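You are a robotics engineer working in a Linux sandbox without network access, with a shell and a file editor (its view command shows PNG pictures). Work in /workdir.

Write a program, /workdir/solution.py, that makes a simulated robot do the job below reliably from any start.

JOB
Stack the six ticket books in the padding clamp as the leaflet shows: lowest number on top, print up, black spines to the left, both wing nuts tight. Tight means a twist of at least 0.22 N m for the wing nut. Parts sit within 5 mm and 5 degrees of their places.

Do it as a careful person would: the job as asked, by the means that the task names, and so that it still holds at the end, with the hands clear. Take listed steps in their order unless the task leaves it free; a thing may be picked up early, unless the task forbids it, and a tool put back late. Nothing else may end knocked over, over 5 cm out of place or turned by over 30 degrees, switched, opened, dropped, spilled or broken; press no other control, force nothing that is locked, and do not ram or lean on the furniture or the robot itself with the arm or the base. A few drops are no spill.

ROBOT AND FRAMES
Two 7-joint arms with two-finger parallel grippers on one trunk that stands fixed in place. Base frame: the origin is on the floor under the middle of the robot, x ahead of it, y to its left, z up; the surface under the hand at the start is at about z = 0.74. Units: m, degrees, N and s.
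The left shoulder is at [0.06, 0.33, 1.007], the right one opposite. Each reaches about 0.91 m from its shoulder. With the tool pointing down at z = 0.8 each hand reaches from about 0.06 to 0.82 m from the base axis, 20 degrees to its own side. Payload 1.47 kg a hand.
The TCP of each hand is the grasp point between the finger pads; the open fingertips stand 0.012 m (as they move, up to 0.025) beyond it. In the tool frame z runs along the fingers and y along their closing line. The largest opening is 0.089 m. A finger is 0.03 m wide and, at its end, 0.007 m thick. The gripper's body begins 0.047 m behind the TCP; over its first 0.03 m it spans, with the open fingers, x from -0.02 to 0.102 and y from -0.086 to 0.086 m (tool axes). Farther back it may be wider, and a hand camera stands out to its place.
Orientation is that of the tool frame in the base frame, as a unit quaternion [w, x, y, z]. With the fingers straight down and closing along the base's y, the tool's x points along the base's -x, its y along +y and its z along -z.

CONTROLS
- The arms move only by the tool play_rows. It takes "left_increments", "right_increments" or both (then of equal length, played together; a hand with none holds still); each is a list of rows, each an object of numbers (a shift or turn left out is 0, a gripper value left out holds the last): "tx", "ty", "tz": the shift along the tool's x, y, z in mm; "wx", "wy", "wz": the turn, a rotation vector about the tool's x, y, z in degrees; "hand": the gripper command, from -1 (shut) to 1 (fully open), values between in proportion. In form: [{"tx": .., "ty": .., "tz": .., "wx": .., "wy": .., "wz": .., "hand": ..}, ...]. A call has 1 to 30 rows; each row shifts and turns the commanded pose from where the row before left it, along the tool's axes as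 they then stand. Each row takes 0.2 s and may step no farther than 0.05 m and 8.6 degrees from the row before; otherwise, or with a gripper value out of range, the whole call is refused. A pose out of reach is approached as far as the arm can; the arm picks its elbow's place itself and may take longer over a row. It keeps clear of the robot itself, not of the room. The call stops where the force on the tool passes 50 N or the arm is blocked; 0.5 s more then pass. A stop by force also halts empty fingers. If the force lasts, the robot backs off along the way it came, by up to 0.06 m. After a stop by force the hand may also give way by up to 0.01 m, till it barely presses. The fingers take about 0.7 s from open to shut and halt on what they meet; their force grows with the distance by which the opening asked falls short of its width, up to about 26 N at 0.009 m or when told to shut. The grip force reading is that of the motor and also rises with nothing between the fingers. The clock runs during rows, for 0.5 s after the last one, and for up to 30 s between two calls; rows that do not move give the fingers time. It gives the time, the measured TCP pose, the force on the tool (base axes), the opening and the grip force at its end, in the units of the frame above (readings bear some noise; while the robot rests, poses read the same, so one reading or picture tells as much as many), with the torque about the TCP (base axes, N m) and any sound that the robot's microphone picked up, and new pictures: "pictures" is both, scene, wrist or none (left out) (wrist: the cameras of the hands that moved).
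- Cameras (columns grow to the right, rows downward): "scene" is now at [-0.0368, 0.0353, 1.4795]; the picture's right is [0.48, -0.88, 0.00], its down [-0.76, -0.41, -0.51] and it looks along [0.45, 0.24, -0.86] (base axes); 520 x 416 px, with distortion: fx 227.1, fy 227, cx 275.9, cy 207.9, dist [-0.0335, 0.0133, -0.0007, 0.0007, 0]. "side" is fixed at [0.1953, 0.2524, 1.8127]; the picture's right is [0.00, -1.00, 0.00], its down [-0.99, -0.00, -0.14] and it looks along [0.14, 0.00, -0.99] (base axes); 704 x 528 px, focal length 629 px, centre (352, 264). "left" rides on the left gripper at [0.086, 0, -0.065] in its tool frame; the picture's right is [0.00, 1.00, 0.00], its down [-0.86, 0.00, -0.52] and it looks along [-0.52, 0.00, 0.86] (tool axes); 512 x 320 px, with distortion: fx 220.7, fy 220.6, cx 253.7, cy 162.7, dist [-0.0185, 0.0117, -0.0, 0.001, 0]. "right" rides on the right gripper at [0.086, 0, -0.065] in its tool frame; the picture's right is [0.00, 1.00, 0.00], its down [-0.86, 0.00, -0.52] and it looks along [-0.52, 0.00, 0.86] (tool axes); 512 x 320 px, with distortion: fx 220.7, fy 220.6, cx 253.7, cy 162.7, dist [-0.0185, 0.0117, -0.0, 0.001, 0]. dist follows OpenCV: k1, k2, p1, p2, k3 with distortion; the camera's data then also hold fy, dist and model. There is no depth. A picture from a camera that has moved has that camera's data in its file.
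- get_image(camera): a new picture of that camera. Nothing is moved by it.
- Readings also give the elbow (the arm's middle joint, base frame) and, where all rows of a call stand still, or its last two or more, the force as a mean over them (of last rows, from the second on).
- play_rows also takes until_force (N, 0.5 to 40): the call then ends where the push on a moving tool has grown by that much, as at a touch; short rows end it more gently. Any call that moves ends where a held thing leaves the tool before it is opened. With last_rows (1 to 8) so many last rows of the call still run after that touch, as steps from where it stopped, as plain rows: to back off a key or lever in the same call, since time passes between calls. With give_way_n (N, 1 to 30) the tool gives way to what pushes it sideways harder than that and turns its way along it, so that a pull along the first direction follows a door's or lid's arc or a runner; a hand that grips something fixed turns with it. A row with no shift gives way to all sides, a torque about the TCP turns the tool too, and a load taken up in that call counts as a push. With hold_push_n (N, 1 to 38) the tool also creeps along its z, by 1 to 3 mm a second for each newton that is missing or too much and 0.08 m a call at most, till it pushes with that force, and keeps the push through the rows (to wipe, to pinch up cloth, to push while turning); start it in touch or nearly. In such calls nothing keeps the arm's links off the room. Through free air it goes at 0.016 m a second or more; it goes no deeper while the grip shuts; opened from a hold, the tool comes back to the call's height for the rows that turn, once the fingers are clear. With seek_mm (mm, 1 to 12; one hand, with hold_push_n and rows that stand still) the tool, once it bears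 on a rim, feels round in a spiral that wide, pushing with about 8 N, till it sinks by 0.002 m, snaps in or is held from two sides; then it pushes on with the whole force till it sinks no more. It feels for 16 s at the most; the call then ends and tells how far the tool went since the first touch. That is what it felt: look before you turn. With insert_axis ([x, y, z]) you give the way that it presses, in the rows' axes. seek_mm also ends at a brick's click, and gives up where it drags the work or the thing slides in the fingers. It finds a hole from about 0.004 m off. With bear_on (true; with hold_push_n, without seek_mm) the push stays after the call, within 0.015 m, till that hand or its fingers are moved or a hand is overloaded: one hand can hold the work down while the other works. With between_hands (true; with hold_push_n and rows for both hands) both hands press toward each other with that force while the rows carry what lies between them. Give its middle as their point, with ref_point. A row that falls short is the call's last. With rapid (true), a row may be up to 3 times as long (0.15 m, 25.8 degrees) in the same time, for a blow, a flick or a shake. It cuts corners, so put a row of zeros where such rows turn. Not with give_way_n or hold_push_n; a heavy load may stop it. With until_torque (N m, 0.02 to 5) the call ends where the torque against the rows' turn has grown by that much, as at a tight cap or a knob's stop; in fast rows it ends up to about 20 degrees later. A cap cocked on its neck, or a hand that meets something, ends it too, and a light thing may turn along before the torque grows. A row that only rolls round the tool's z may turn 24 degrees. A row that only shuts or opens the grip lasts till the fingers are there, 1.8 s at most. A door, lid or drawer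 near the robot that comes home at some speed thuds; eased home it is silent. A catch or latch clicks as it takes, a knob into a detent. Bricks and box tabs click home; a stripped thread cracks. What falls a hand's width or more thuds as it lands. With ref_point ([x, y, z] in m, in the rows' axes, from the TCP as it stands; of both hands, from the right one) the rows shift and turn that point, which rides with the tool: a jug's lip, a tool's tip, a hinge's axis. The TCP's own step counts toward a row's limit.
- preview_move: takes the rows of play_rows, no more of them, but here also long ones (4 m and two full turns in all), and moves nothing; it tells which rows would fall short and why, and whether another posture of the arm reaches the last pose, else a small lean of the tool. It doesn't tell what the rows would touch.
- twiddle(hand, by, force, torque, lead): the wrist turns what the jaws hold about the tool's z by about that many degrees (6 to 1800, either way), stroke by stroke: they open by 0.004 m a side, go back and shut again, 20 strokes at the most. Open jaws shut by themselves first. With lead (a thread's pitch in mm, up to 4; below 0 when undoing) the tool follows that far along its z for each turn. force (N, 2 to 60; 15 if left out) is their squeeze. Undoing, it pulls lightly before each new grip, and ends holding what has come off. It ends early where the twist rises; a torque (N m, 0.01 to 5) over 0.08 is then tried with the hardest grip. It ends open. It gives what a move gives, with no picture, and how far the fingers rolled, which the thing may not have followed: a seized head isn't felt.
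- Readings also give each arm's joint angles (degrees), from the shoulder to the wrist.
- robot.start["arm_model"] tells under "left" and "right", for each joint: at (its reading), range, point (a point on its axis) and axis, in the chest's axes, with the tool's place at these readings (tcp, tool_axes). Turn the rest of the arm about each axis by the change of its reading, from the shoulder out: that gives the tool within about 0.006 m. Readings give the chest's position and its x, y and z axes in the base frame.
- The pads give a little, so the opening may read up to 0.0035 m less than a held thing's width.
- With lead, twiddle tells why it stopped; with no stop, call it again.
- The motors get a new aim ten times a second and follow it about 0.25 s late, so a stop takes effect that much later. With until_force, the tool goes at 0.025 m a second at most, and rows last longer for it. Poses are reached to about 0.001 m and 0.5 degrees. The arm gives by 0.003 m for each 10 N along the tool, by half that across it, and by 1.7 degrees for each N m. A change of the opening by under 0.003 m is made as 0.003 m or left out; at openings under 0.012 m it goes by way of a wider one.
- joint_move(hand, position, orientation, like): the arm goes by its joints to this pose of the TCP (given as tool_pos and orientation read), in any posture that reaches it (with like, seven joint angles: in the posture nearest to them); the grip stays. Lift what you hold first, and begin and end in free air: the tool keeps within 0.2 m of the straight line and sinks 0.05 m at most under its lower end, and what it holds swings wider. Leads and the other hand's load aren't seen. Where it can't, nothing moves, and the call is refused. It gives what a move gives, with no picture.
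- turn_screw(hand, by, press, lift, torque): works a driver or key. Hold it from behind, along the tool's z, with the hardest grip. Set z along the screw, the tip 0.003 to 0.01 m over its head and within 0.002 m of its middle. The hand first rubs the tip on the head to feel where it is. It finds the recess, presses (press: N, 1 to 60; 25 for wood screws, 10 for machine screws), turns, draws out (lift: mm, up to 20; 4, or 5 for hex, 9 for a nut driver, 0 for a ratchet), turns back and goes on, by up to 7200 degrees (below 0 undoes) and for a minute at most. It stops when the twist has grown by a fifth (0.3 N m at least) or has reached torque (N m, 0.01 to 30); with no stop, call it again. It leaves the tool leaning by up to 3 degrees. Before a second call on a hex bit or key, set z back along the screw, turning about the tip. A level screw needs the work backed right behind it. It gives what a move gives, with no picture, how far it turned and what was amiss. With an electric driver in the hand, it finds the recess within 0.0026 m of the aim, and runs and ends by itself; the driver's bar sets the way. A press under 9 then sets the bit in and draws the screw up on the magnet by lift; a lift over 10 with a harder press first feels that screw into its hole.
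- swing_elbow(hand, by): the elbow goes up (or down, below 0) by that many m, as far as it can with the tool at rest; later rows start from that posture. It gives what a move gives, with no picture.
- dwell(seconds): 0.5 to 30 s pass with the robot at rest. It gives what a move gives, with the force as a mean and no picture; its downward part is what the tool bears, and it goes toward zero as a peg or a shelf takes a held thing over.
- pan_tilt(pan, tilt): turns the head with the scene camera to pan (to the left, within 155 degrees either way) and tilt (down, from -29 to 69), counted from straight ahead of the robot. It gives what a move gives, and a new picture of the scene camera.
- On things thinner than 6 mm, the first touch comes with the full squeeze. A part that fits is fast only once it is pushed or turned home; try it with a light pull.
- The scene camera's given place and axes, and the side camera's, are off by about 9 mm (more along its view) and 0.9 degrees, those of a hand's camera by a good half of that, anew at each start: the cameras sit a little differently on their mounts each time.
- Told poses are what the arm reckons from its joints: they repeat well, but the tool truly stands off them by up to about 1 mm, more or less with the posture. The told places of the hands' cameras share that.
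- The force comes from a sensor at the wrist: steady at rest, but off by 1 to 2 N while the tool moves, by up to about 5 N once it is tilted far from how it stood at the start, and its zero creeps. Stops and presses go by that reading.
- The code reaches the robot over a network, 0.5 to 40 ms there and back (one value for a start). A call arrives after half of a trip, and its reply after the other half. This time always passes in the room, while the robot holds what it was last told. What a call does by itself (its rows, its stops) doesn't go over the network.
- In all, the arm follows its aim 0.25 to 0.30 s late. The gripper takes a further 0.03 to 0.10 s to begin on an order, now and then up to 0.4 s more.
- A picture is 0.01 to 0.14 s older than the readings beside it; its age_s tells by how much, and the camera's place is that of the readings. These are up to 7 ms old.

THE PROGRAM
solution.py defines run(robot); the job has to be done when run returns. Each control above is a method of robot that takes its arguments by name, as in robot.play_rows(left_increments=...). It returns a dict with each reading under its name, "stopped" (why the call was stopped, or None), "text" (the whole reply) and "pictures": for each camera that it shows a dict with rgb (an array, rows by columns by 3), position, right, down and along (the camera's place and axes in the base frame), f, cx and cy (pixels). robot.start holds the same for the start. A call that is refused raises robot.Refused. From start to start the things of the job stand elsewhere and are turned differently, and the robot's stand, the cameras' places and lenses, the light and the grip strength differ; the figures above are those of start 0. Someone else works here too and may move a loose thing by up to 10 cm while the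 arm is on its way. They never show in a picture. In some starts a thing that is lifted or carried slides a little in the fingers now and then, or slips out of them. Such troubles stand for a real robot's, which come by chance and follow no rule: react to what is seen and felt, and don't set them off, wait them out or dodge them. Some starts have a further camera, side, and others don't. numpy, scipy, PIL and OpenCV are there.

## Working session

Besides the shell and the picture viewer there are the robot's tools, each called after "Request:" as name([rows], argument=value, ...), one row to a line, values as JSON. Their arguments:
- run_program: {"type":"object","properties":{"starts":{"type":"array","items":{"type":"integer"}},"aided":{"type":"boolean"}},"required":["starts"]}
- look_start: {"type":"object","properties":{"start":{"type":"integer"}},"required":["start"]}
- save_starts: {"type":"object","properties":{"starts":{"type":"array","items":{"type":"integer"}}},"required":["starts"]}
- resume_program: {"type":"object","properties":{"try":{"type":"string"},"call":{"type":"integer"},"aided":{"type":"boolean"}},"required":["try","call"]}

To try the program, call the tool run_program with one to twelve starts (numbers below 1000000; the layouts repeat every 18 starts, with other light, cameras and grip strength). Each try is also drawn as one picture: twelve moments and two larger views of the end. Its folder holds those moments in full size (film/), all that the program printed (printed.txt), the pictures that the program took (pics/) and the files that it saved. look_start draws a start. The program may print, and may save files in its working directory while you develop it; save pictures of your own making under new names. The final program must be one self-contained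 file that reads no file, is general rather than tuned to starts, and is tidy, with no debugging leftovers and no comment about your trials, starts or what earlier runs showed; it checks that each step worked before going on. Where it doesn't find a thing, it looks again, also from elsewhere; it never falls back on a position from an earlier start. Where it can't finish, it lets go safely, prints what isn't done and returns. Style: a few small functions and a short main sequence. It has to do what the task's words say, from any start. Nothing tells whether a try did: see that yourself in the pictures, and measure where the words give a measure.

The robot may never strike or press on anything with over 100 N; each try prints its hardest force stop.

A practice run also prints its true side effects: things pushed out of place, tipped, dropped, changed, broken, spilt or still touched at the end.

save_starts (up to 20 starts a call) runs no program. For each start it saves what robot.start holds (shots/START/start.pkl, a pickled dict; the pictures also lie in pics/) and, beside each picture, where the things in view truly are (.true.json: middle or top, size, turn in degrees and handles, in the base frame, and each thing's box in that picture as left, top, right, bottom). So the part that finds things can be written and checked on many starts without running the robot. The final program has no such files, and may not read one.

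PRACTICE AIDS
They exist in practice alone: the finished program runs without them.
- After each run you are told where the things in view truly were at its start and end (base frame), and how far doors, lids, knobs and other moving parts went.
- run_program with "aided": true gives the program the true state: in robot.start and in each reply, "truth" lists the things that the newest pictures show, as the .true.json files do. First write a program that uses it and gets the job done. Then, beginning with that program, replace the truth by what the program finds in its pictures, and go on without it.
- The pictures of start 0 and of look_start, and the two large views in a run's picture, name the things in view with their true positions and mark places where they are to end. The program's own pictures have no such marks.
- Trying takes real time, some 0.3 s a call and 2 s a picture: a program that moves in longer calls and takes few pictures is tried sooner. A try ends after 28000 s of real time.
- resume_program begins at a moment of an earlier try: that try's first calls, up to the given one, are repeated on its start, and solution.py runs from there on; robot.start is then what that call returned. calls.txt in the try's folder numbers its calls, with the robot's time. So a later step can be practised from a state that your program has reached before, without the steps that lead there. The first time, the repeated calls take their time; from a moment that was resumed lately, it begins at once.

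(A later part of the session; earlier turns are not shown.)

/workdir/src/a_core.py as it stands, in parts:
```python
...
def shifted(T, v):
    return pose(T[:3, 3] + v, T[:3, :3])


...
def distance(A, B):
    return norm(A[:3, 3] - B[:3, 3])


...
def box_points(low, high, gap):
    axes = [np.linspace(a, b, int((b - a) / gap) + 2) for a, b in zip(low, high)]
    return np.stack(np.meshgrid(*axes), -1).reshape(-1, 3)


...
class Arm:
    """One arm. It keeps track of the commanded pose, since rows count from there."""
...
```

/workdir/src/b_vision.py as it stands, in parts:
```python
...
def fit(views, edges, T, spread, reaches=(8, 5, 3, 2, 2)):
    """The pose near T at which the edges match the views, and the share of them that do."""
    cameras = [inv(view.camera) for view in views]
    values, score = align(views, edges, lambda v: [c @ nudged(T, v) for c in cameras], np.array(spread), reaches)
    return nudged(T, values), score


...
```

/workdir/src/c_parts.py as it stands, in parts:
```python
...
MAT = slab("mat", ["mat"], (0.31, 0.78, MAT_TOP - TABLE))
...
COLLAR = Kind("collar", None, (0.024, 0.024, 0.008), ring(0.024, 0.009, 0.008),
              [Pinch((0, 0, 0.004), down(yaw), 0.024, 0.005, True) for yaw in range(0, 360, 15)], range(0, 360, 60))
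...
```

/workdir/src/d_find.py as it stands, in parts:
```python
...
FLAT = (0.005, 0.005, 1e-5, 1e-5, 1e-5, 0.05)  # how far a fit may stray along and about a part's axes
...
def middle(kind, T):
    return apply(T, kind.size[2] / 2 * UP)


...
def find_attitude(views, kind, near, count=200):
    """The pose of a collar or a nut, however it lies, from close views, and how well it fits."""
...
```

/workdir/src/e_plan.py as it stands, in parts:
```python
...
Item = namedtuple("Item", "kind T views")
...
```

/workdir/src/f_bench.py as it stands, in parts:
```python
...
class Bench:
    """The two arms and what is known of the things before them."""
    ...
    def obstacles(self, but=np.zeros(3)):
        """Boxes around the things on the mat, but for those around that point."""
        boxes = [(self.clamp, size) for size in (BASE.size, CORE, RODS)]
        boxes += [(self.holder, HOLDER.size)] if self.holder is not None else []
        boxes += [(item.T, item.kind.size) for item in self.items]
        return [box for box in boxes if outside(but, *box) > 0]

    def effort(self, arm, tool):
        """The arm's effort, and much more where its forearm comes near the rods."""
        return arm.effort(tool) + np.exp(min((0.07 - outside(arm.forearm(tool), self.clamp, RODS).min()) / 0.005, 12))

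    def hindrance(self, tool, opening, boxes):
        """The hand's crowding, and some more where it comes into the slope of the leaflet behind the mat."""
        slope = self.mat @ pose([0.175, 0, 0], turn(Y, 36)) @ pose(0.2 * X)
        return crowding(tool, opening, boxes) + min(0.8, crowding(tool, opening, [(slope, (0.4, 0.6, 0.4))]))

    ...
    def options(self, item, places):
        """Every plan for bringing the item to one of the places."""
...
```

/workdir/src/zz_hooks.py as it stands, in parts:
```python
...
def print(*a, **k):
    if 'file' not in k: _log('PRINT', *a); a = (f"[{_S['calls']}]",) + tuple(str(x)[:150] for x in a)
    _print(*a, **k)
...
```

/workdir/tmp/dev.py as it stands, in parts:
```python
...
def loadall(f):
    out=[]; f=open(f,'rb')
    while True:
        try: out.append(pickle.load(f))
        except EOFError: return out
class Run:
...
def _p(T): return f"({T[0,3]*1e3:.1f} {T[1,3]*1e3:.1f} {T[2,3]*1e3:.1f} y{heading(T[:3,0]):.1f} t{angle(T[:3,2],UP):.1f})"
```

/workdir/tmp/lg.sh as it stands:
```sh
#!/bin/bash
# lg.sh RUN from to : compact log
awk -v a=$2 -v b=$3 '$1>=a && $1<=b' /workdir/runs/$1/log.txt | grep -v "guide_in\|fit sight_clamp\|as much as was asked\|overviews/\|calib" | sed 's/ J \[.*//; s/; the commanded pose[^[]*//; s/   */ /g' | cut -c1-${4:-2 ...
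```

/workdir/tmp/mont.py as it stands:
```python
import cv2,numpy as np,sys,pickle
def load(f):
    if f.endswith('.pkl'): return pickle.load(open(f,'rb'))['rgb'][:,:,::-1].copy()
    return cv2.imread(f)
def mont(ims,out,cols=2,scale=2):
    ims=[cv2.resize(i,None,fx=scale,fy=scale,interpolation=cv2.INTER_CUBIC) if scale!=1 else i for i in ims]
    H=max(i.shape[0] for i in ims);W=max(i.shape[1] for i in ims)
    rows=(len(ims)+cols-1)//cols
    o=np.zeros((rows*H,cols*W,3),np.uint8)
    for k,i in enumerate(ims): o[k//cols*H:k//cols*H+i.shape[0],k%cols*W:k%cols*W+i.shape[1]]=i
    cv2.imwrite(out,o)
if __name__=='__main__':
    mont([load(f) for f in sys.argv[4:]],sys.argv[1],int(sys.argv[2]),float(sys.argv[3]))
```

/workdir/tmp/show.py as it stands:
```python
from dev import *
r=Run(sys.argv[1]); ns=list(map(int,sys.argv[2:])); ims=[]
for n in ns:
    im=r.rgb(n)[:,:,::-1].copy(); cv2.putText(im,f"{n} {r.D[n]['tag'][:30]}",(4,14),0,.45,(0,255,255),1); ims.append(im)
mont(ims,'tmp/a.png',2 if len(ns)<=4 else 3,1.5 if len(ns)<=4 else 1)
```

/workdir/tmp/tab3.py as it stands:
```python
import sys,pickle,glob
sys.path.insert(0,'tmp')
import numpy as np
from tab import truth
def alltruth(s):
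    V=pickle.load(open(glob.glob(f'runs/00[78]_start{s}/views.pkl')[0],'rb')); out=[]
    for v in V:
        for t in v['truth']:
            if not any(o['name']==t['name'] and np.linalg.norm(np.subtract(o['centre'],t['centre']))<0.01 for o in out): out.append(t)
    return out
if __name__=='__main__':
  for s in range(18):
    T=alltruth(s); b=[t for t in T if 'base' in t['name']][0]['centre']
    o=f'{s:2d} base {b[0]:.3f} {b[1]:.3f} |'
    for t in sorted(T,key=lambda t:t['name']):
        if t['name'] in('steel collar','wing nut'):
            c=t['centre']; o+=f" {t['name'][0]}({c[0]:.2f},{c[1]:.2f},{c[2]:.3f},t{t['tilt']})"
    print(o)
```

```bash
cd /workdir && ls runs/032_start46 | head -30; wc -l runs/032_start46/log.txt; grep -v "play_rows" runs/032_start46/log.txt | awk 'NR>0' | cut -c1-170 | sed -n '/collar/,$p' | head -150
```

```text
calls.txt
film
film.png
log.txt
pics
printed.txt
solution.py
states.pks
views.pks
676 runs/032_start46/log.txt
 365  664.3 STEP collar 
 368  669.1    view 83 overviews/find left yaw 0 lean 28 [ 381.5  221.5 1136.3] J [-110   54  157  134  -41   80   54]
 368  669.1       fit sight_clamp (465.4 190.8 752.0 y0.1 t0.0) 0.74
 371  674.4    view 84 views_around/spot_small left yaw -90 lean 0 [591.6 558.2 927.3] J [-77  69  95  89 -69  95 -76]
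 375  682.0    view 85 views_around/spot_small left yaw 90 lean 0 [592.2 580.  864.1] J [-75  54  71  92 -54  74  95]
 378  687.0    view 86 views_around/spot_small left yaw -0 lean 0 [575.  584.1 836.4] J [-82  66  81  96 -67  79  10]
 378  687.0       attitude collar (595.9 586.0 746.2 y82.8 t41.6) 0.85
 378  687.0   items wing(469.0 593.0 752.0 y0.0 t0.0) wing(463.0 -211.0 752.0 y0.0 t0.0)
 378  687.0 PRINT Trouble with the collar: the hand can't get at it.
 383  697.1    view 87 overviews/find left yaw -0 lean 28 [ 382.2  221.3 1135.1] J [-107   55  155  134  -43   82   56]
 383  697.1       fit sight_clamp (465.4 190.4 752.0 y0.0 t0.0) 0.68
 386  702.4    view 88 views_around/spot_small left yaw -90 lean 0 [592.5 557.6 927.1] J [-77  71  97  89 -71  97 -76]
 387  705.1      swing left [0.1759, 0.5629, 1.151] -> [0.187, 0.435, 1.255] tool moved [ 0.5 -0.1  1.2] None J [-50  25  33  86 -14  74 -40] dt 1.8
 391  711.6    view 89 views_around/spot_small left yaw 90 lean 0 [592.4 580.  863.1] J [-34  29  11  96  -6  56  69]
 394  716.6    view 90 views_around/spot_small left yaw 0 lean 0 [574.8 584.  835.9] J [-46  30  23 101 -14  52 -17]
 394  716.6       attitude collar (595.9 587.4 746.5 y-0.3 t37.6) 0.74
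 394  716.6   items wing(469.0 593.0 752.0 y0.0 t0.0) wing(463.0 -214.0 752.0 y0.0 t0.0)
 394  716.6 PRINT Trouble with the collar: the hand can't get at it.
 398  725.4    view 91 overviews/find left yaw 0 lean 28 [ 393.3  438.5 1075.8] J [-45 -48  15 146  30  60 -43]
 398  725.4       fit sight_clamp (467.9 189.6 752.0 y0.3 t0.0) 0.83
 401  730.8    view 92 views_around/spot_small left yaw -90 lean 0 [592.4 557.9 927.2] J [ -40   24   20   94   -9   64 -108]
 405  738.2    view 93 views_around/spot_small left yaw 90 lean 0 [591.  580.2 862.9] J [-22  28  -4  96   3  56  63]
 408  743.2    view 94 views_around/spot_small left yaw 0 lean 0 [575.8 583.9 836.3] J [-32  28   7 101  -4  51 -23]
 408  743.2       attitude collar (596.2 586.9 747.3 y168.0 t42.6) 0.80
 408  743.2   items wing(469.0 596.0 752.0 y0.0 t0.0)
 409  743.2   plan collar left cost 201.01 at (596.2 586.9 747.3 y168.0 t42.6) tool (596.4 600.6 776.4 y89.2 t180.0) w0.024 -> ASIDE
 412  752.7    view 95 take/install left yaw 89 lean 0 [595.8 600.8 836.5] J [-23  33  -4  94   3  54  60]
 412  752.7       fit take (596.1 586.7 747.5 y167.9 t42.7) 0.76
 412  752.7       fit fit_level (595.8 589.0 750.4 y0.2 t0.0) 0.86
 414  757.6       feel left 0.1 [595.3 599.9 776.8] F [-0.1, -0.2, 0.4]
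 415  758.8       grip 0.0232 F [-0.2, -0.1, 0.4]
 420  772.4      STOP left stopped in row 12 (left hand): the force on the tool changed by as much as was asked; the commanded pose now l  [0.5669, 0.3762, 0.7829] F [-0.
 420  772.4       feel left 1.1 [566.9 376.2 782.9] F [-0.3, -0.4, 0.9]
 425  780.6    TRUTH steel(568 363 756 73 0)
 426  780.6    view 96 overviews/find left yaw -0 lean 28 [ 396.3  427.3 1075.8] J [-56 -52  23 145  39  66 -49]
 426  780.6       fit sight_clamp (468.1 189.6 752.0 y0.3 t0.0) 0.83
 429  786.0    view 97 views_around/spot_small left yaw -90 lean 0 [571.1 335.6 926.4] J [-48  16  52 111 -14  60 -80]
 433  793.5    view 98 views_around/spot_small left yaw 90 lean 0 [570.7 358.5 863.5] J [-35  18  34 116 -13  50  96]
 436  798.5    view 99 views_around/spot_small left yaw -0 lean 0 [554.2 361.8 837.1] J [-40  18  37 121 -16  45   7]
 436  798.5       attitude collar (566.4 365.2 751.2 y17.6 t1.2) 0.85
 436  798.5   items wing(469.0 596.0 752.0 y0.0 t0.0)
 438  798.5   plan collar left cost 0.18 at (566.5 365.2 751.2 y17.6 t0.0) tool (560.6 374.4 776.4 y-57.4 t180.0) w0.024 -> (0.0 -108.0 154.0 y0.0 t0.0)
 441  807.4    view 100 install left yaw -75 lean 0 [ 478.1  152.3 1020.4] J [-31  -8  51 113   6  72 -57]
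 441  807.4       fit sight_clamp (466.8 190.4 752.0 y0.4 t0.0) 0.70
 444  811.5    view 101 take/install left yaw -57 lean 0 [560.3 374.4 836.2] J [-39  20  36 119 -16  46 -51]
 444  811.5       fit take (566.7 365.2 751.3 y17.2 t0.6) 0.81
 444  811.5       fit fit_level (567.2 365.2 755.3 y0.0 t0.0) 0.90
 446  816.6       feel left -0.4 [561.2 374.3 776.1] F [-0.1, -0.2, 0.3]
 447  817.5       grip 0.0236 F [0.4, -0.4, 2.3]
 449  821.5    TRUTH steel(467 81 960 59 0)
 450  821.5    view 102 insert/put/install left yaw -75 lean 0 [464.6  92.2 984.3] J [-22  -1  52 115   1  66 -45]
 450  821.5       in hand [ 2.4  0.  -0.1] [-0.   1.3  0. ] 0.78
 452  824.1      STOP left stopped in row 5 (left hand): the force on the tool changed by as much as was asked; the commanded pose now li  [0.4642, 0.0935, 0.9525] F [1.3
 452  824.1       feel left 23.5 [464.2  93.5 952.5] F [1.3, -3.0, -0.7]
 453  836.7      STOP left stopped in row 3 (left hand): it sank and bears again, or is held from two sides; the commanded pose is now th  [0.4647, 0.0922, 0.9333] F [-0.
 453  836.7      seek [0.4647, 0.0922, 0.9333] ["left joints allow a turn about the tool's z of: [170.0, -210.0]", 'the left tool went since the first touch: [0.0004, -0.
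 455  839.4    TRUTH pressing(464 192 888 90 0) top(467 190 900 90 0) steel(467 81 909 59 0) steel(675 -68 751 19 40)
 456  839.4    view 103 check/install left yaw -75 lean 0 [ 467.2   81.8 1026.2] J [-19   0  50 108   0  73 -44]
 456  839.4       fit check (467.4 82.1 906.0 y0.3 t0.0) 0.79
 459  843.8    view 104 overviews/find left yaw -0 lean 28 [ 385.2  195.1 1136.3] J [-23 -56  31 134  26  69  -2]
 459  843.8       fit sight_clamp (466.7 190.2 752.0 y0.4 t0.0) 0.68
 464  853.0    view 105 views_around/spot_small right yaw 150 lean 0 [652.8 -37.8 926.4] J [  31   42   -8   64    6   75 -126]
 468  860.6    view 106 views_around/spot_small right yaw -30 lean 0 [672.5 -49.1 862.6] J [ 44  52 -34  63  28  72  42]
 471  865.7    view 107 views_around/spot_small right yaw 60 lean 0 [667.9 -66.5 836.1] J [ 37  48 -21  71  17  64 -45]
 471  865.7       attitude collar (669.3 -58.6 764.2 y-104.7 t61.3) 0.54
 471  865.7   items wing(469.0 593.0 752.0 y0.0 t0.0) wing(466.0 -214.0 752.0 y0.0 t0.0)
 472  865.7   plan collar right cost 2.11 at (669.3 -58.6 764.2 y-104.7 t61.3) tool (665.8 -58.6 788.2 y0.6 t150.0) w0.024 -> ASIDE
 475  874.5    view 108 take/install right yaw 1 lean 30 [636.1 -59.2 839.9] J [ 61  34 -35 113  10  13  24]
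 475  874.5       fit take (669.4 -57.8 764.3 y-104.5 t61.1) 0.44
 475  874.5       fit fit_level (665.4 -56.7 766.2 y0.1 t0.0) 0.19
 475  874.5 PRINT Trouble with the collar: it is not where it was.
 478  880.9      swing right [-0.122, -0.509, 1.159] -> [-0.083, -0.2931, 1.265] tool moved [-0.2  0.2 -0.1] None J [-20 -40 -15 137 -10  82 -30] dt 1.7
 482  885.9    view 109 overviews/find left yaw 0 lean 28 [ 383.8  187.4 1135.4] J [-24 -56  32 134  27  69  -1]
 482  885.9       fit sight_clamp (466.5 190.1 752.0 y0.2 t0.0) 0.72
 487  896.9    view 110 views_around/spot_small right yaw 150 lean 0 [652.  -38.9 927.1] J [  21   42    9   64   -6   75 -121]
 491  905.1    view 111 views_around/spot_small right yaw -30 lean 0 [672.4 -50.1 863.1] J [ 35  49 -18  64  14  69  48]
 494  910.1    view 112 views_around/spot_small right yaw 60 lean 0 [666.5 -66.5 835.9] J [ 27  46  -5  72   4  62 -38]
 494  910.1       attitude collar (674.3 -65.5 737.9 y-79.0 t17.2) 0.00
 497  917.8    view 113 views_around/spot_small right yaw -30 lean 0 [ 504.1 -218.5  927.3] J [ 30   0 -15 124   0  56  44]
 501  925.2    view 114 views_around/spot_small right yaw 150 lean 0 [ 484.5 -207.2  863.1] J [  32    3  -16  132    1   45 -135]
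 504  930.4    view 115 views_around/spot_small right yaw 60 lean 0 [ 472.8 -219.7  836.3] J [ 24   4  -9 136   1  40 -46]
 504  930.4       attitude collar (464.8 -199.6 751.3 y-141.9 t70.4) 0.00
 508  941.0    view 116 views_around/spot_small right yaw -120 lean 0 [ 692.4 -341.3  926.9] J [ 18  37 -28  75  18  72 110]
 512  948.4    view 117 views_around/spot_small right yaw 60 lean 0 [ 704.4 -322.4  863.1] J [  0  40   0  78   0  62 -59]
 515  953.7    view 118 views_around/spot_small right yaw -30 lean 0 [ 690.7 -310.3  836.1] J [ 10  39 -12  84   9  58  27]
 515  953.7       attitude collar (726.0 -312.7 734.1 y-129.2 t88.2) 0.00
 519  965.4    view 119 views_around/spot_small left yaw 120 lean 0 [435.2 603.9 926.5] J [-46   2  10 122   0  56  84]
 523  972.9    view 120 views_around/spot_small left yaw -60 lean 0 [446.3 583.4 862.8] J [-45   7  12 128  -2  46 -92]
 526  978.0    view 121 views_around/spot_small left yaw 30 lean 0 [433.3 571.6 836.5] J [-44   7  11 132  -2  41  -1]
 526  978.0       attitude collar (478.9 592.9 742.1 y61.5 t82.7) 0.00
 530  988.5    view 122 views_around/spot_small right yaw -120 lean 0 [ 684.2 -278.8  926.1] J [  8  33  -4  78   2  69 123]
 534  996.0    view 123 views_around/spot_small right yaw 60 lean 0 [ 694.7 -258.8  863.2] J [ -8  40  21  79 -15  63 -45]
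 537 1001.0    view 124 views_around/spot_small right yaw -30 lean 0 [ 682.6 -246.9  836.6] J [ 2 38  8 85 -6 57 41]
 537 1001.0       attitude collar (692.8 -269.8 763.5 y175.4 t76.6) 0.44
 540 1009.8    view 125 overviews/find left yaw 0 lean 28 [ 394.7  408.5 1076.1] J [-34 -50  11 147  24  58 -33]
 540 1009.8       fit sight_clamp (467.8 189.8 752.0 y0.2 t0.0) 0.84
 545 1018.1    view 126 views_around/spot_small right yaw 150 lean 0 [655.7 -32.  927.6] J [  21   43   10   62   -7   76 -120]
 549 1025.6    view 127 views_around/spot_small right yaw -30 lean 0 [674.9 -43.8 863. ] J [ 35  50 -18  62  15  70  48]
 552 1030.8    view 128 views_around/spot_small right yaw 60 lean 0 [670.3 -60.6 836.2] J [ 27  47  -5  70   4  63 -38]
 552 1030.8       attitude collar (670.0 -59.3 761.8 y-167.9 t69.5) 0.55
 552 1030.8   items wing(469.0 596.0 752.0 y0.0 t0.0)
 553 1030.8   plan collar right cost 2.55 at (670.0 -59.3 761.8 y-167.9 t69.5) tool (666.3 -59.3 785.3 y1.0 t150.0) w0.024 -> ASIDE
 556 1039.4    view 129 take/install right yaw 1 lean 30 [636.9 -59.9 837.2] J [ 48  30 -23 113 -14  13  42]
 556 1039.4       fit take (670.0 -59.1 761.8 y-168.1 t70.2) 0.37
 556 1039.4       fit fit_level (665.2 -62.0 763.2 y0.3 t0.0) 0.16
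 556 1039.4 PRINT Trouble with the collar: it is not where it was.
 561 1047.8    view 130 overviews/find left yaw -0 lean 28 [ 396.6  410.5 1075.7] J [-34 -49  12 147  23  58 -33]
 561 1047.8       fit sight_clamp (467.7 189.6 752.0 y0.4 t0.0) 0.86
 563 1052.4    TRUTH letter(80 942 892 0 0)
 564 1052.4    view 131 views_around/spot_small left yaw 60 lean 0 [329.7 634.  925.7] J [-60  -9  12 134   2  55  10]
 568 1059.0    view 132 views_around/spot_small left yaw -90 lean 0 [316.1 614.6 863.5] J [ -43   -8   -5  144    0   44 -138]
 573 1068.8    view 133 views_around/spot_small left yaw 150 lean 0 [331.9 602.2 836.2] J [-77  -4  32 145   4  39 102]
 573 1068.8       attitude collar (313.3 589.0 731.3 y104.6 t74.8) 0.00
 576 1075.2    view 134 views_around/spot_small left yaw 120 lean 0 [438.5 604.1 927.4] J [-70   2  34 122  -1  56  85]
 580 1082.6    view 135 views_around/spot_small left yaw -60 lean 0 [448.9 584.8 863.2] J [-57   8  24 127  -4  46 -90]
 583 1087.8    view 136 views_around/spot_small left yaw 30 lean 0 [436.7 571.8 836.5] J [-62   8  30 132  -6  41   2]
 583 1087.8       attitude collar (450.3 588.4 745.2 y7.4 t79.3) 0.00
 586 1095.6    view 137 views_around/spot_small left yaw 120 lean 0 [524.3 607.3 927. ] J [-55  17  26 104  -8  61  95]
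 590 1103.0    view 138 views_around/spot_small left yaw -60 lean 0 [536.  587.5 864. ] J [-70  28  47 108 -24  55 -72]
 593 1108.1    view 139 views_around/spot_small left yaw 30 lean 0 [523.7 574.7 836.4] J [-61  24  36 114 -19  48  15]
 593 1108.1       attitude collar (537.6 588.2 744.9 y83.0 t78.5) 0.00
 597 1117.3    view 140 views_around/spot_small left yaw 150 lean 0 [662.  557.8 926.9] J [-33  38  19  71 -12  72 136]
 601 1124.7    view 141 views_around/spot_small left yaw -30 lean 0 [682.1 547.2 863.5] J [-47  53  46  70 -37  72 -32]
 604 1129.8    view 142 views_around/spot_small left yaw 60 lean 0 [676.2 530.6 836. ] J [-40  48  34  76 -27  64  56]
 604 1129.8       attitude collar (673.7 536.1 751.9 y-71.2 t68.1) 0.55
 604 1129.8   items wing(469.0 596.0 752.0 y0.0 t0.0)
 605 1129.8   plan collar left cost 2.21 at (673.7 536.1 751.9 y-71.2 t68.1) tool (670.0 536.1 775.5 y-0.8 t150.0) w0.024 -> ASIDE
 608 1138.3    view 143 take/install left yaw -1 lean 30 [640.6 536.6 827.6] J [-61  34  38 118 -29   9  -5]
 608 1138.3       fit take (673.7 535.4 751.9 y-71.3 t68.4) 0.47
 608 1138.3       fit fit_level (669.9 535.4 753.3 y0.1 t0.0) 0.34
 608 1138.3 PRINT Trouble with the collar: it is not where it was.
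 612 1144.0    view 144 overviews/find left yaw -0 lean 28 [ 396.   411.2 1074.9] J [-150   60  148  146  -34   62   14]
 612 1144.0       fit sight_clamp (465.8 189.3 752.0 y0.2 t0.0) 0.89
 615 1148.4    view 145 views_around/spot_small left yaw 60 lean 0 [328.8 627.  926. ] J [-152   31  111  133  -32   64   38]
 617 1153.7      swing left [-0.0949, 0.543, 1.1451] -> [-0.0371, 0.3752, 1.2849] tool moved [-0.1  0.2 -0.2] None J [-175   27  135  132  -20   69 -120] dt 1.5
 620 1156.5    view 146 views_around/spot_small left yaw -90 lean 0 [316.1 609.  863.8] J [-155   25  108  143  -32   50 -113]
 625 1166.3    view 147 views_around/spot_small left yaw 150 lean 0 [330.4 596.7 836.8] J [-145   24   99  144  -34   45  131]
 625 1166.3       attitude collar (313.6 618.1 728.8 y-100.1 t74.2) 0.00
 628 1175.0    view 148 views_around/spot_small left yaw 150 lean 0 [659.8 555.  927.5] J [-168  -48  125   71   38   79  110]
 632 1182.6    view 149 views_around/spot_small left yaw -30 lean 0 [678.6 544.1 862.5] J [-171  -52  134   71   37   72  -67]
 635 1187.6    view 150 views_around/spot_small left yaw 60 lean 0 [673.6 527.3 836.9] J [-162  -58  121   76   50   73   18]
 635 1187.6       attitude collar (671.2 522.6 744.9 y80.5 t68.3) 0.00
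 638 1194.7    view 151 views_around/spot_small left yaw 120 lean 0 [521.5 606.9 926.9] J [-149  -46   98  102   47   76   58]
 642 1202.4    view 152 views_around/spot_small left yaw -60 lean 0 [532.7 587.2 863. ] J [-160  -32  125  108   31   57 -109]
 645 1207.6    view 153 views_around/spot_small left yaw 30 lean 0 [520.4 574.5 836.3] J [-149  -41  113  112   45   58  -28]
 645 1207.6       attitude collar (546.0 589.0 744.7 y-178.9 t78.6) 0.00
 648 1215.2    view 154 views_around/spot_small left yaw 120 lean 0 [437.7 600.2 926.8] J [-136  -49   83  118   50   77   48]
 652 1222.6    view 155 views_around/spot_small left yaw -60 lean 0 [449.9 581.4 862.9] J [-97  17  67 126 -21  49 -77]
 655 1227.7    view 156 views_around/spot_small left yaw 30 lean 0 [436.6 570.  836.4] J [-138  -29  103  130   38   49  -29]
 655 1227.7       attitude collar (440.9 589.8 750.6 y-4.0 t80.2) 0.53
```

```bash
cd /workdir && tmp/lg.sh 032_start46 656 1051 150 | grep -v "view " | head -120; python tmp/show.py 032_start46 83 86 105 107 108 121
```

```text
 656 1227.7 plan collar left cost 229.06 at (440.9 589.8 750.6 y-4.0 t80.2) tool (440.8 591.6 772.6 y-88.6 t165.0) w0.024 -> ASIDE
 660 1238.0 fit take (440.4 589.9 751.1 y-3.9 t80.3) 0.41
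 660 1238.0 fit fit_level (440.0 587.2 751.8 y-0.1 t0.0) 0.13
 660 1238.0 PRINT Trouble with the collar: it is not where it was.
 677 1269.5 attitude collar (461.8 -214.5 741.4 y130.4 t82.3) 0.00
 687 1290.3 attitude collar (713.4 -255.3 730.4 y126.2 t70.4) 0.00
 699 1313.8 attitude collar (407.9 -202.5 742.0 y-4.9 t72.0) 0.00
 709 1333.7 attitude collar (672.0 -69.0 746.9 y-168.5 t40.3) 0.87
 709 1333.7 items wing(463.0 -214.0 752.0 y0.0 t0.0)
 710 1333.7 plan collar right cost 2.76 at (672.0 -69.0 746.9 y-168.5 t40.3) tool (679.9 -68.2 772.7 y7.5 t165.0) w0.024 -> ASIDE
 713 1342.3 fit take (672.1 -68.9 746.8 y-169.7 t40.1) 0.87
 713 1342.3 fit fit_level (674.7 -68.9 749.8 y-0.0 t0.0) 0.91
 715 1347.3 feel left 0.1 [679.7 -68. 772.9] F [0.3, 0.0, -0.4]
 716 1348.5 grip 0.0236 F [0.4, 0.1, -0.1]
 720 1359.9 feel left 1.0 [538.9 -9.2 777.2] F [-0.3, 0.2, 0.9]
 725 1368.9 TRUTH steel(539 4 756 104 0)
 737 1388.7 attitude collar (538.2 3.4 751.0 y107.9 t1.2) 0.87
 737 1388.7 items wing(463.0 -211.0 752.0 y0.0 t0.0)
 740 1397.8 plan collar left cost 0.30 at (538.3 3.4 751.0 y107.9 t0.0) tool (529.1 -2.5 776.4 y32.9 t180.0) w0.024 -> (0.0 108.0 154.0 y60.0 t0.0)
 746 1406.2 fit take (538.2 3.5 750.9 y108.7 t1.5) 0.70
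 746 1406.2 fit fit_level (539.2 4.9 754.9 y-0.1 t0.0) 0.93
 748 1411.2 feel left 0.3 [529.8 -1.5 776.7] F [-0.5, 0.1, 1.6]
 749 1412.2 grip 0.0236 F [-0.2, -0.3, 3.0]
 750 1414.9 swing left [0.0838, 0.0728, 1.1559] -> [0.0651, 0.2891, 1.302] tool moved [0.9 0.2 0.2] None
 752 1418.1 TRUTH steel(467 297 963 58 0)
 753 1418.1 in hand [-0.2 -0.2 0.3] [ 0. -1.9 -0. ] 0.80
 755 1421.5 feel left 20.1 [455. 301.7 949.8] F [-0.2, 0.4, 0.0]
 756 1429.9 STOP left stopped in row 3 (left hand): it sank and bears again, or is held from two sides[0.4539, 0.3029, 0.9303] F [-0.3, -0.5, 3.4] w 0
 756 1429.9 seek [0.4539, 0.3029, 0.9303] ["left joints allow a turn about the tool's z of: [160.0, -230.0]", 'the left tool went since the first touc
 758 1432.4 TRUTH steel(467 81 910 60 0) steel(467 298 910 59 0)
 759 1432.4 fit check (466.8 299.1 906.0 y60.1 t0.0) 0.75
 759 1432.4 STEP wing nut 
 771 1451.8 attitude wing nut (467.9 588.4 748.4 y-16.6 t89.1) 0.59
 771 1451.8 items wing(469.0 593.0 752.0 y0.0 t0.0) wing(466.0 -214.0 752.0 y0.0 t0.0)
 772 1451.8 plan wing nut left cost 2.62 at (467.9 588.4 748.4 y-16.6 t89.1) tool (475.7 614.2 763.4 y73.4 t180.0) w0.04 -> ASIDE
 775 1460.1 fit take (468.6 587.0 751.1 y-16.2 t99.0) 0.51
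 775 1460.1 fit fit_level (471.0 597.3 749.5 y-0.1 t0.0) 0.51
 777 1465.2 feel left 0.0 [476.1 616.8 765.9] F [-0.2, -0.2, 0.6]
 778 1466.7 grip 0.0137 F [-0.1, 4.0, 2.8]
 778 1466.7 PRINT Trouble with the wing nut: the fingers missed it.
 782 1474.3 TRUTH steel(467 81 909 60 0) wing(481 596 749 131 90)
 793 1493.0 attitude wing nut (471.2 590.9 747.9 y-49.5 t88.8) 0.61
 793 1493.0 items wing(475.0 593.0 752.0 y0.0 t0.0) wing(466.0 -214.0 752.0 y0.0 t0.0)
 793 1493.0 PRINT Trouble with the wing nut: the hand can't get at it.
 807 1518.9 attitude wing nut (471.3 590.9 748.5 y131.1 t89.2) 0.63
 807 1518.9 items wing(478.0 593.0 752.0 y0.0 t0.0)
 807 1518.9 PRINT Trouble with the wing nut: the hand can't get at it.
 821 1544.9 attitude wing nut (471.0 590.0 747.3 y-49.7 t89.1) 0.64
 821 1544.9 items wing(475.0 596.0 752.0 y0.0 t0.0)
 821 1544.9 PRINT Trouble with the wing nut: the hand can't get at it.
 839 1577.8 attitude wing nut (463.1 -209.2 742.7 y120.1 t22.3) 0.71
 839 1577.8 items wing(463.0 -211.0 752.0 y0.0 t0.0)
 840 1577.8 plan wing nut right cost 1.31 at (463.1 -209.2 742.7 y120.1 t22.3) tool (466.2 -221.8 774.2 y27.8 t157.7) w0.04 -> ASIDE
 844 1588.2 fit take (463.1 -209.3 742.7 y120.2 t22.1) 0.70
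 844 1588.2 fit fit_level (464.1 -213.3 752.4 y-0.1 t0.0) 0.73
 846 1593.0 feel left -0.4 [ 466.3 -221.7 773.9] F [-0.1, 0.0, -0.5]
 847 1594.7 grip 0.0396 F [-0.2, 0.1, -0.5]
 850 1603.8 feel left 0.4 [538.5 3.4 785.1] F [-0.2, 0.3, -0.7]
 853 1609.1 TRUTH wing(539 4 763 90 0)
 865 1628.8 attitude wing nut (538.5 3.2 751.5 y90.6 t0.2) 0.73
 865 1628.8 items wing(541.0 5.0 752.0 y0.0 t0.0)
 868 1637.1 plan wing nut left cost 0.16 at (538.5 3.2 751.5 y90.6 t0.0) tool (538.7 -7.8 777.7 y90.6 t180.0) w0.018 -> (0.0 -108.0 168.0 y0.0 t0.0)
 872 1643.7 swing left [0.124, 0.0748, 1.147] -> [0.1598, 0.2311, 1.2688] tool moved [ 0.4 -0.4 0.8] None
 875 1647.6 fit take (538.7 3.5 751.5 y90.2 t0.9) 0.64
 875 1647.6 fit fit_level (539.1 5.0 762.0 y0.3 t0.0) 0.78
 877 1652.6 feel left -0.3 [539.5 -5.5 777.4] F [0.0, -0.4, 0.5]
 878 1653.8 grip 0.018 F [-0.1, -0.4, 0.8]
 880 1658.5 TRUTH wing(466 81 971 0 0)
 881 1658.5 in hand [-1. -0.4 0.1] [ 0.1 -2.4 -0.1] 0.62
 883 1661.8 feel left 6.6 [457.6 82. 950.1] F [0.0, -0.3, 0.6]
 884 1667.2 STOP left stopped in row 3 (left hand): it sank and bears again, or is held from two sides[0.4554, 0.0837, 0.9444] F [-0.2, -0.6, 1.2] w 0
 884 1667.2 seek [0.4554, 0.0837, 0.9444] ["left joints allow a turn about the tool's z of: [200.0, -140.0]", 'the left tool went since the first touc
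 886 1669.8 TRUTH wing(467 82 930 1 0)
 887 1669.8 fit check (467.4 83.4 920.0 y0.3 t0.0) 0.82
 899 1688.8 attitude wing nut (471.0 589.9 746.8 y-49.1 t89.6) 0.64
 899 1688.8 items wing(475.0 593.0 752.0 y0.0 t0.0)
 899 1688.8 PRINT Trouble with the wing nut: the hand can't get at it.
 914 1716.2 attitude wing nut (470.9 590.0 747.5 y130.1 t89.8) 0.64
 914 1716.2 items wing(475.0 593.0 752.0 y0.0 t0.0)
 914 1716.2 PRINT Trouble with the wing nut: the hand can't get at it.
 928 1742.3 attitude wing nut (471.0 590.4 746.6 y131.8 t88.1) 0.63
 928 1742.3 items wing(478.0 593.0 752.0 y0.0 t0.0)
 928 1742.3 PRINT Trouble with the wing nut: the hand can't get at it.
 942 1768.2 attitude wing nut (471.0 590.2 747.5 y-47.9 t89.2) 0.63
 942 1768.2 items wing(478.0 593.0 752.0 y0.0 t0.0)
 942 1768.2 PRINT Trouble with the wing nut: the hand can't get at it.
 951 1789.7 swing left [0.1951, 0.1, 1.138] -> [0.194, 0.1861, 1.23] tool moved [0. 0.4 0.2] None
 971 1822.4 attitude wing nut (471.3 590.6 748.2 y-48.9 t89.4) 0.64
 971 1822.4 items wing(475.0 593.0 752.0 y0.0 t0.0)
 971 1822.4 PRINT Trouble with the wing nut: the hand can't get at it.
 999 1875.1 attitude wing nut (471.2 590.7 747.9 y-48.8 t89.1) 0.63
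 999 1875.1 items wing(475.0 596.0 752.0 y0.0 t0.0)
 999 1875.1 PRINT Trouble with the wing nut: the hand can't get at it.
1011 1901.0 swing left [-0.091, 0.1239, 1.159] -> [-0.096, 0.385, 1.2541] tool moved [-0.4 0.3 0.2] None
1023 1919.6 attitude wing nut (471.3 590.8 748.1 y130.8 t89.6) 0.65
1023 1919.6 items wing(475.0 593.0 752.0 y0.0 t0.0)
1023 1919.6 PRINT Trouble with the wing nut: the hand can't get at it.
1046 1960.7 attitude wing nut (470.8 590.1 746.7 y130.7 t89.8) 0.63
1046 1960.7 items wing(475.0 593.0 752.0 y0.0 t0.0)
1046 1960.7 PRINT Trouble with the wing nut: the hand can't get at it.
1048 1967.0 PRINT Stopped: the wing nut could not be put in its place. Not done: wing nut, tightening the nuts.
```

View /workdir/tmp/a.png

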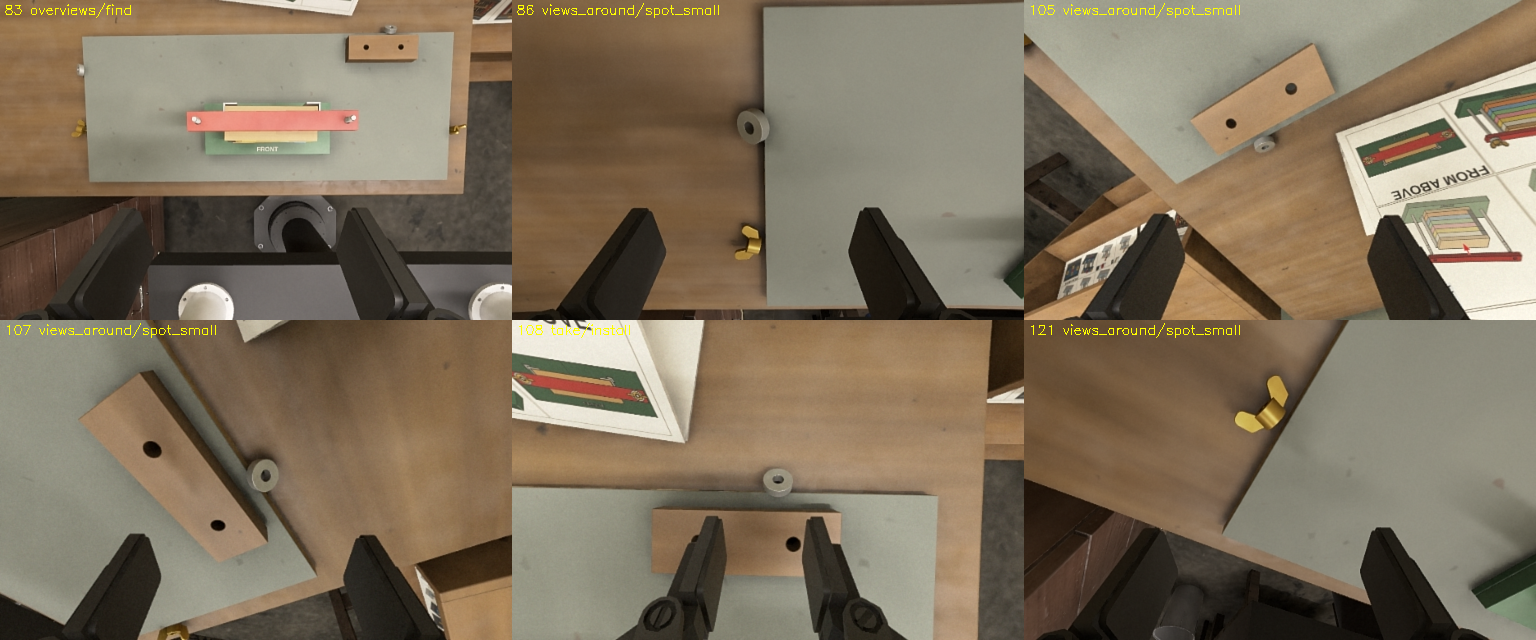

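```bash
cd /workdir && nproc && free -g | head -2 && cat tmp/ed.py && grep -h "attitude" runs/02[4-9]*/log.txt runs/03*/log.txt | awk '{k=$4; s=$NF; h[k" "int(s*20)/20]++} END{for(i in h) print i, h[i]}' | sort | column -c 160
cat > tmp/t50.py <<'E'
from dev import *
from dev import _p
def bench(r,si):
    B=Bench.__new__(Bench); B.__dict__.update(r.S[si]['bench']); B.arms=[]; B.items=[]
    for d in r.S[si]['arms']:
        a=Arm.__new__(Arm); a.__dict__.update(d); B.arms.append(a)
    B.active=B.arms[0]; return B
if __name__=='__main__':
    r=Run('032_start46'); B=bench(r,10); print(_p(B.mat))
    for n in (83,87,91,96,104,125): print(n,_p(fit([r[n]],MAT.edges,B.mat,FLAT)[0]),fit([r[n]],MAT.edges,B.mat,FLAT)[1])
    views=[r[n] for n in (84,85,86)]
    print('close',_p(fit(views,MAT.edges,B.mat,FLAT)[0]))
    B.mat=fit([r[83]],MAT.edges,B.mat,FLAT)[0]
    T,s=find_attitude(views,COLLAR,np.array([.595,.59,.754])); print(_p(T),s,middle(COLLAR,T))
    for p in sorted(B.options(Item(COLLAR,T,views),[]),key=lambda p:p.cost)[:6]:
        tool=T@inv(p.held); print(f'{p.cost:.1f}',p.arm.side,_p(tool),B.effort(p.arm,tool),B.hindrance(tool,p.pinch.opening,B.obstacles(middle(COLLAR,T))))
E
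python tmp/t50.py
```

```text
2
               total        used        free      shared  buff/cache   available
Mem:               3           0           3           0           0           3
def sub(f,a,b):
    f='/workdir/src/'+f; s=open(f).read(); assert s.count(a)==1,(f,a,s.count(a)); open(f,'w').write(s.replace(a,b))
def cut(f,a,b,new):
    f='/workdir/src/'+f; s=open(f).read(); assert s.count(a)==1,(f,a,s.count(a)); i=s.index(a); j=s.index(b,i+len(a)) if b else len(s); open(f,'w').write(s[:i]+new+s[j:])
(508.4 222.6 740.0 y0.3 t0.0)
83 (508.6 222.7 740.0 y0.3 t0.0) 0.5651525158571701
87 (508.4 219.1 740.0 y0.3 t0.0) 0.5838715832345164
91 (511.9 217.9 740.0 y0.3 t0.0) 0.703519479738248
96 (512.2 222.6 740.0 y0.3 t0.0) 0.7100694469348506
104 (510.6 223.0 740.0 y0.3 t0.0) 0.6322891303521725
125 (512.0 222.3 740.0 y0.3 t0.0) 0.7173092247295106
close (511.5 220.9 740.0 y0.2 t0.0)
(596.0 586.1 746.3 y58.1 t41.5) 0.8534546360515597 [0.6  0.59 0.75]
2650.7 left (595.6 595.7 776.4 y93.2 t180.0) 0.04132440235446642 2.4484054956287448e-17
2650.7 left (595.4 599.7 776.4 y93.2 t180.0) 0.043066401147163466 1.9598676393450092e-18
2650.9 left (596.0 588.7 776.4 y93.2 t180.0) 0.038494182061283765 1.6255800473399804e-15
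2651.0 left (596.0 588.7 776.4 y-86.8 t180.0) 0.04208511929250617 1.6255800473399804e-15
2651.0 left (595.6 595.7 776.4 y-86.8 t180.0) 0.04524518647941218 2.4484054956287448e-17
2651.0 left (595.4 599.7 776.4 y-86.8 t180.0) 0.04718670875242643 1.9598676393450092e-18bash: column: command not found
```

```bash
cd /workdir && cat > tmp/t51.py <<'E'
from dev import *
from dev import _p
import os
for d in sorted(glob.glob('runs/02[4-9]_*')+glob.glob('runs/03*')):
    if not os.path.exists(d+'/states.pks'): continue
    S=loadall(d+'/states.pks')
    if len(S)<3: continue
    f=lambda s:(s['bench']['mat'][:2,3]-S[0]['bench']['clamp'][:2,3])*1e3
    print(d[5:],f(S[0]).round(),f(S[1]).round(),f(S[-1]).round())
E
python tmp/t51.py; grep -h "attitude" runs/02[4-9]*/log.txt runs/03*/log.txt | awk '{k=$4; s=$NF; h[k" "sprintf("%.2f",int(s*20)/20)]++} END{for(i in h) print i":"h[i]}' | sort | tr '\n' ' '
```

```text
025_start12 [43.  0.] [44. -0.] [45. -0.]
025_start13 [49. 11.] [45.  0.] [45.  0.]
025_start14 [48.  1.] [46. -2.] [46. -2.]
025_start15 [48. 12.] [42. -0.] [42. -1.]
025_start16 [51.  6.] [47. -1.] [47.  0.]
025_start17 [42.  1.] [44. -1.] [46. -0.]
025_start21 [43.  6.] [45. -1.] [45.  0.]
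025_start4 [38.  3.] [44. -0.] [45.  0.]
025_start5 [49. -4.] [43.  1.] [43.  1.]
025_start6 [45. -0.] [44. -0.] [45. -0.]
025_start7 [42. -1.] [45.  0.] [44.  0.]
032_start36 [44.  3.] [45. -1.] [44. -1.]
032_start37 [22.  8.] [13. -1.] [13. -1.]
032_start38 [49. 15.] [45. -1.] [45. -1.]
032_start39 [47. -3.] [45. -2.] [46. -1.]
032_start44 [54.  4.] [44. -0.] [44.  0.]
032_start45 [46.  1.] [45. -0.] [45. -1.]
032_start46 [48. 35.] [44. 33.] [44.  0.]
032_start47 [42.  4.] [43. -1.] [43. -0.]
032_start48 [45. -5.] [45. -1.] [45. -1.]
032_start49 [53. -9.] [45. -0.] [45. -0.]
032_start52 [50. -7.] [44.  0.] [45.  1.]
032_start53 [43.  1.] [45. -1.] [45. -1.]
collar 0.00:15 collar 0.40:1 collar 0.50:2 collar 0.55:3 collar 0.65:1 collar 0.70:2 collar 0.75:3 collar 0.80:20 collar 0.85:28 collar 0.90:7 wing 0.50:1 wing 0.55:6 wing 0.60:25 wing 0.65:8 wing 0.70:26 wing 0.75:15 wing 0.80:1 
```

```bash
cd /workdir && cat > tmp/t52.py <<'E'
from dev import *
from dev import _p
import os
for d in sorted(glob.glob('runs/032*')+glob.glob('runs/025*')):
    r=Run(d[5:]); c=r.S[0]['bench']['clamp']; m=r.S[0]['bench']['mat']
    ns=[n for n in r.D if r.D[n]['tag'].startswith('overviews/find')][:1]
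    v=r[ns[0]]; t=time.time()
    starts=[shifted(m,p) for p in box_points([-.04,-.04,0],[.04,.04,0],.021)[::2]]
    F=sorted([fit([v],MAT.edges,T,FLAT,(10,6,3,2,2)) for T in starts],key=lambda f:-f[1])
    e=lambda T:((T-c)[:2,3]*1e3-[45,0]).round()
    other=[f for f in F if distance(f[0],F[0][0])>.008]
    print(d[5:],len(starts),e(m),e(F[0][0]),f'{F[0][1]:.2f}',sum(distance(f[0],F[0][0])<.004 for f in F),(e(other[0][0]),round(other[0][1],2)) if other else '',f'{time.time()-t:.1f}s')
E
python tmp/t52.py
```

```text
025_start10 25 [-1. -7.] [-0. -2.] 0.71 4 (array([-32.,  -2.]), np.float64(0.6)) 0.3s
025_start12 25 [-2.  0.] [-0. -0.] 0.81 4 (array([ -0., -38.]), np.float64(0.67)) 0.3s
025_start13 25 [ 4. 11.] [-0.  1.] 0.76 2 (array([ -0., -36.]), np.float64(0.64)) 0.3s
025_start14 25 [3. 1.] [ 1. -2.] 0.73 3 (array([  1., -41.]), np.float64(0.59)) 0.3s
025_start15 25 [ 3. 12.] [-2.  0.] 0.75 2 (array([-34.,   0.]), np.float64(0.63)) 0.3s
025_start16 25 [6. 6.] [ 2. -1.] 0.84 2 (array([  2., -39.]), np.float64(0.73)) 0.3s
025_start17 25 [-3.  1.] [-1. -2.] 0.76 6 (array([ -0., -39.]), np.float64(0.62)) 0.3s
025_start21 25 [-2.  6.] [ 0. -0.] 0.82 4 (array([  0., -38.]), np.float64(0.67)) 0.3s
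025_start4 25 [-7.  3.] [-0. -0.] 0.82 4 (array([ -0., -38.]), np.float64(0.67)) 0.3s
025_start5 25 [ 4. -4.] [-2.  1.] 0.81 2 (array([ -2., -37.]), np.float64(0.68)) 0.3s
025_start6 25 [ 0. -0.] [-1. -0.] 0.86 2 (array([ -1., -38.]), np.float64(0.72)) 0.3s
025_start7 25 [-3. -1.] [ 0. -0.] 0.76 4 (array([-32.,  -0.]), np.float64(0.63)) 0.3s
032_start36 25 [-1.  3.] [-0. -1.] 0.79 4 (array([ -0., -39.]), np.float64(0.69)) 0.3s
032_start37 25 [-23.   8.] [ 0. -1.] 0.85 4 (array([  0., -39.]), np.float64(0.7)) 0.3s
032_start38 25 [ 4. 15.] [-1. -1.] 0.75 2 (array([ -0., -38.]), np.float64(0.66)) 0.3s
032_start39 25 [ 2. -3.] [ 1. -1.] 0.81 2 (array([  1., -40.]), np.float64(0.69)) 0.3s
032_start44 25 [9. 4.] [-1.  0.] 0.79 4 (array([ -1., -37.]), np.float64(0.65)) 0.3s
032_start45 25 [1. 1.] [-0. -0.] 0.81 6 (array([ -0., -38.]), np.float64(0.65)) 0.3s
032_start46 25 [ 3. 35.] [-1. -1.] 0.75 2 (array([-1., 66.]), np.float64(0.58)) 0.3s
032_start47 25 [-3.  4.] [-2. -1.] 0.73 4 (array([ -2., -40.]), np.float64(0.65)) 0.3s
032_start48 25 [-0. -5.] [-1. -1.] 0.79 4 (array([ -1., -39.]), np.float64(0.66)) 0.3s
032_start49 25 [ 8. -9.] [ 0. -0.] 0.77 2 (array([  0., -38.]), np.float64(0.66)) 0.3s
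032_start52 25 [ 5. -7.] [-0.  1.] 0.86 2 (array([ -0., -37.]), np.float64(0.72)) 0.3s
032_start53 25 [-2.  1.] [-0. -1.] 0.77 6 (array([ -0., -39.]), np.float64(0.61)) 0.3s
```

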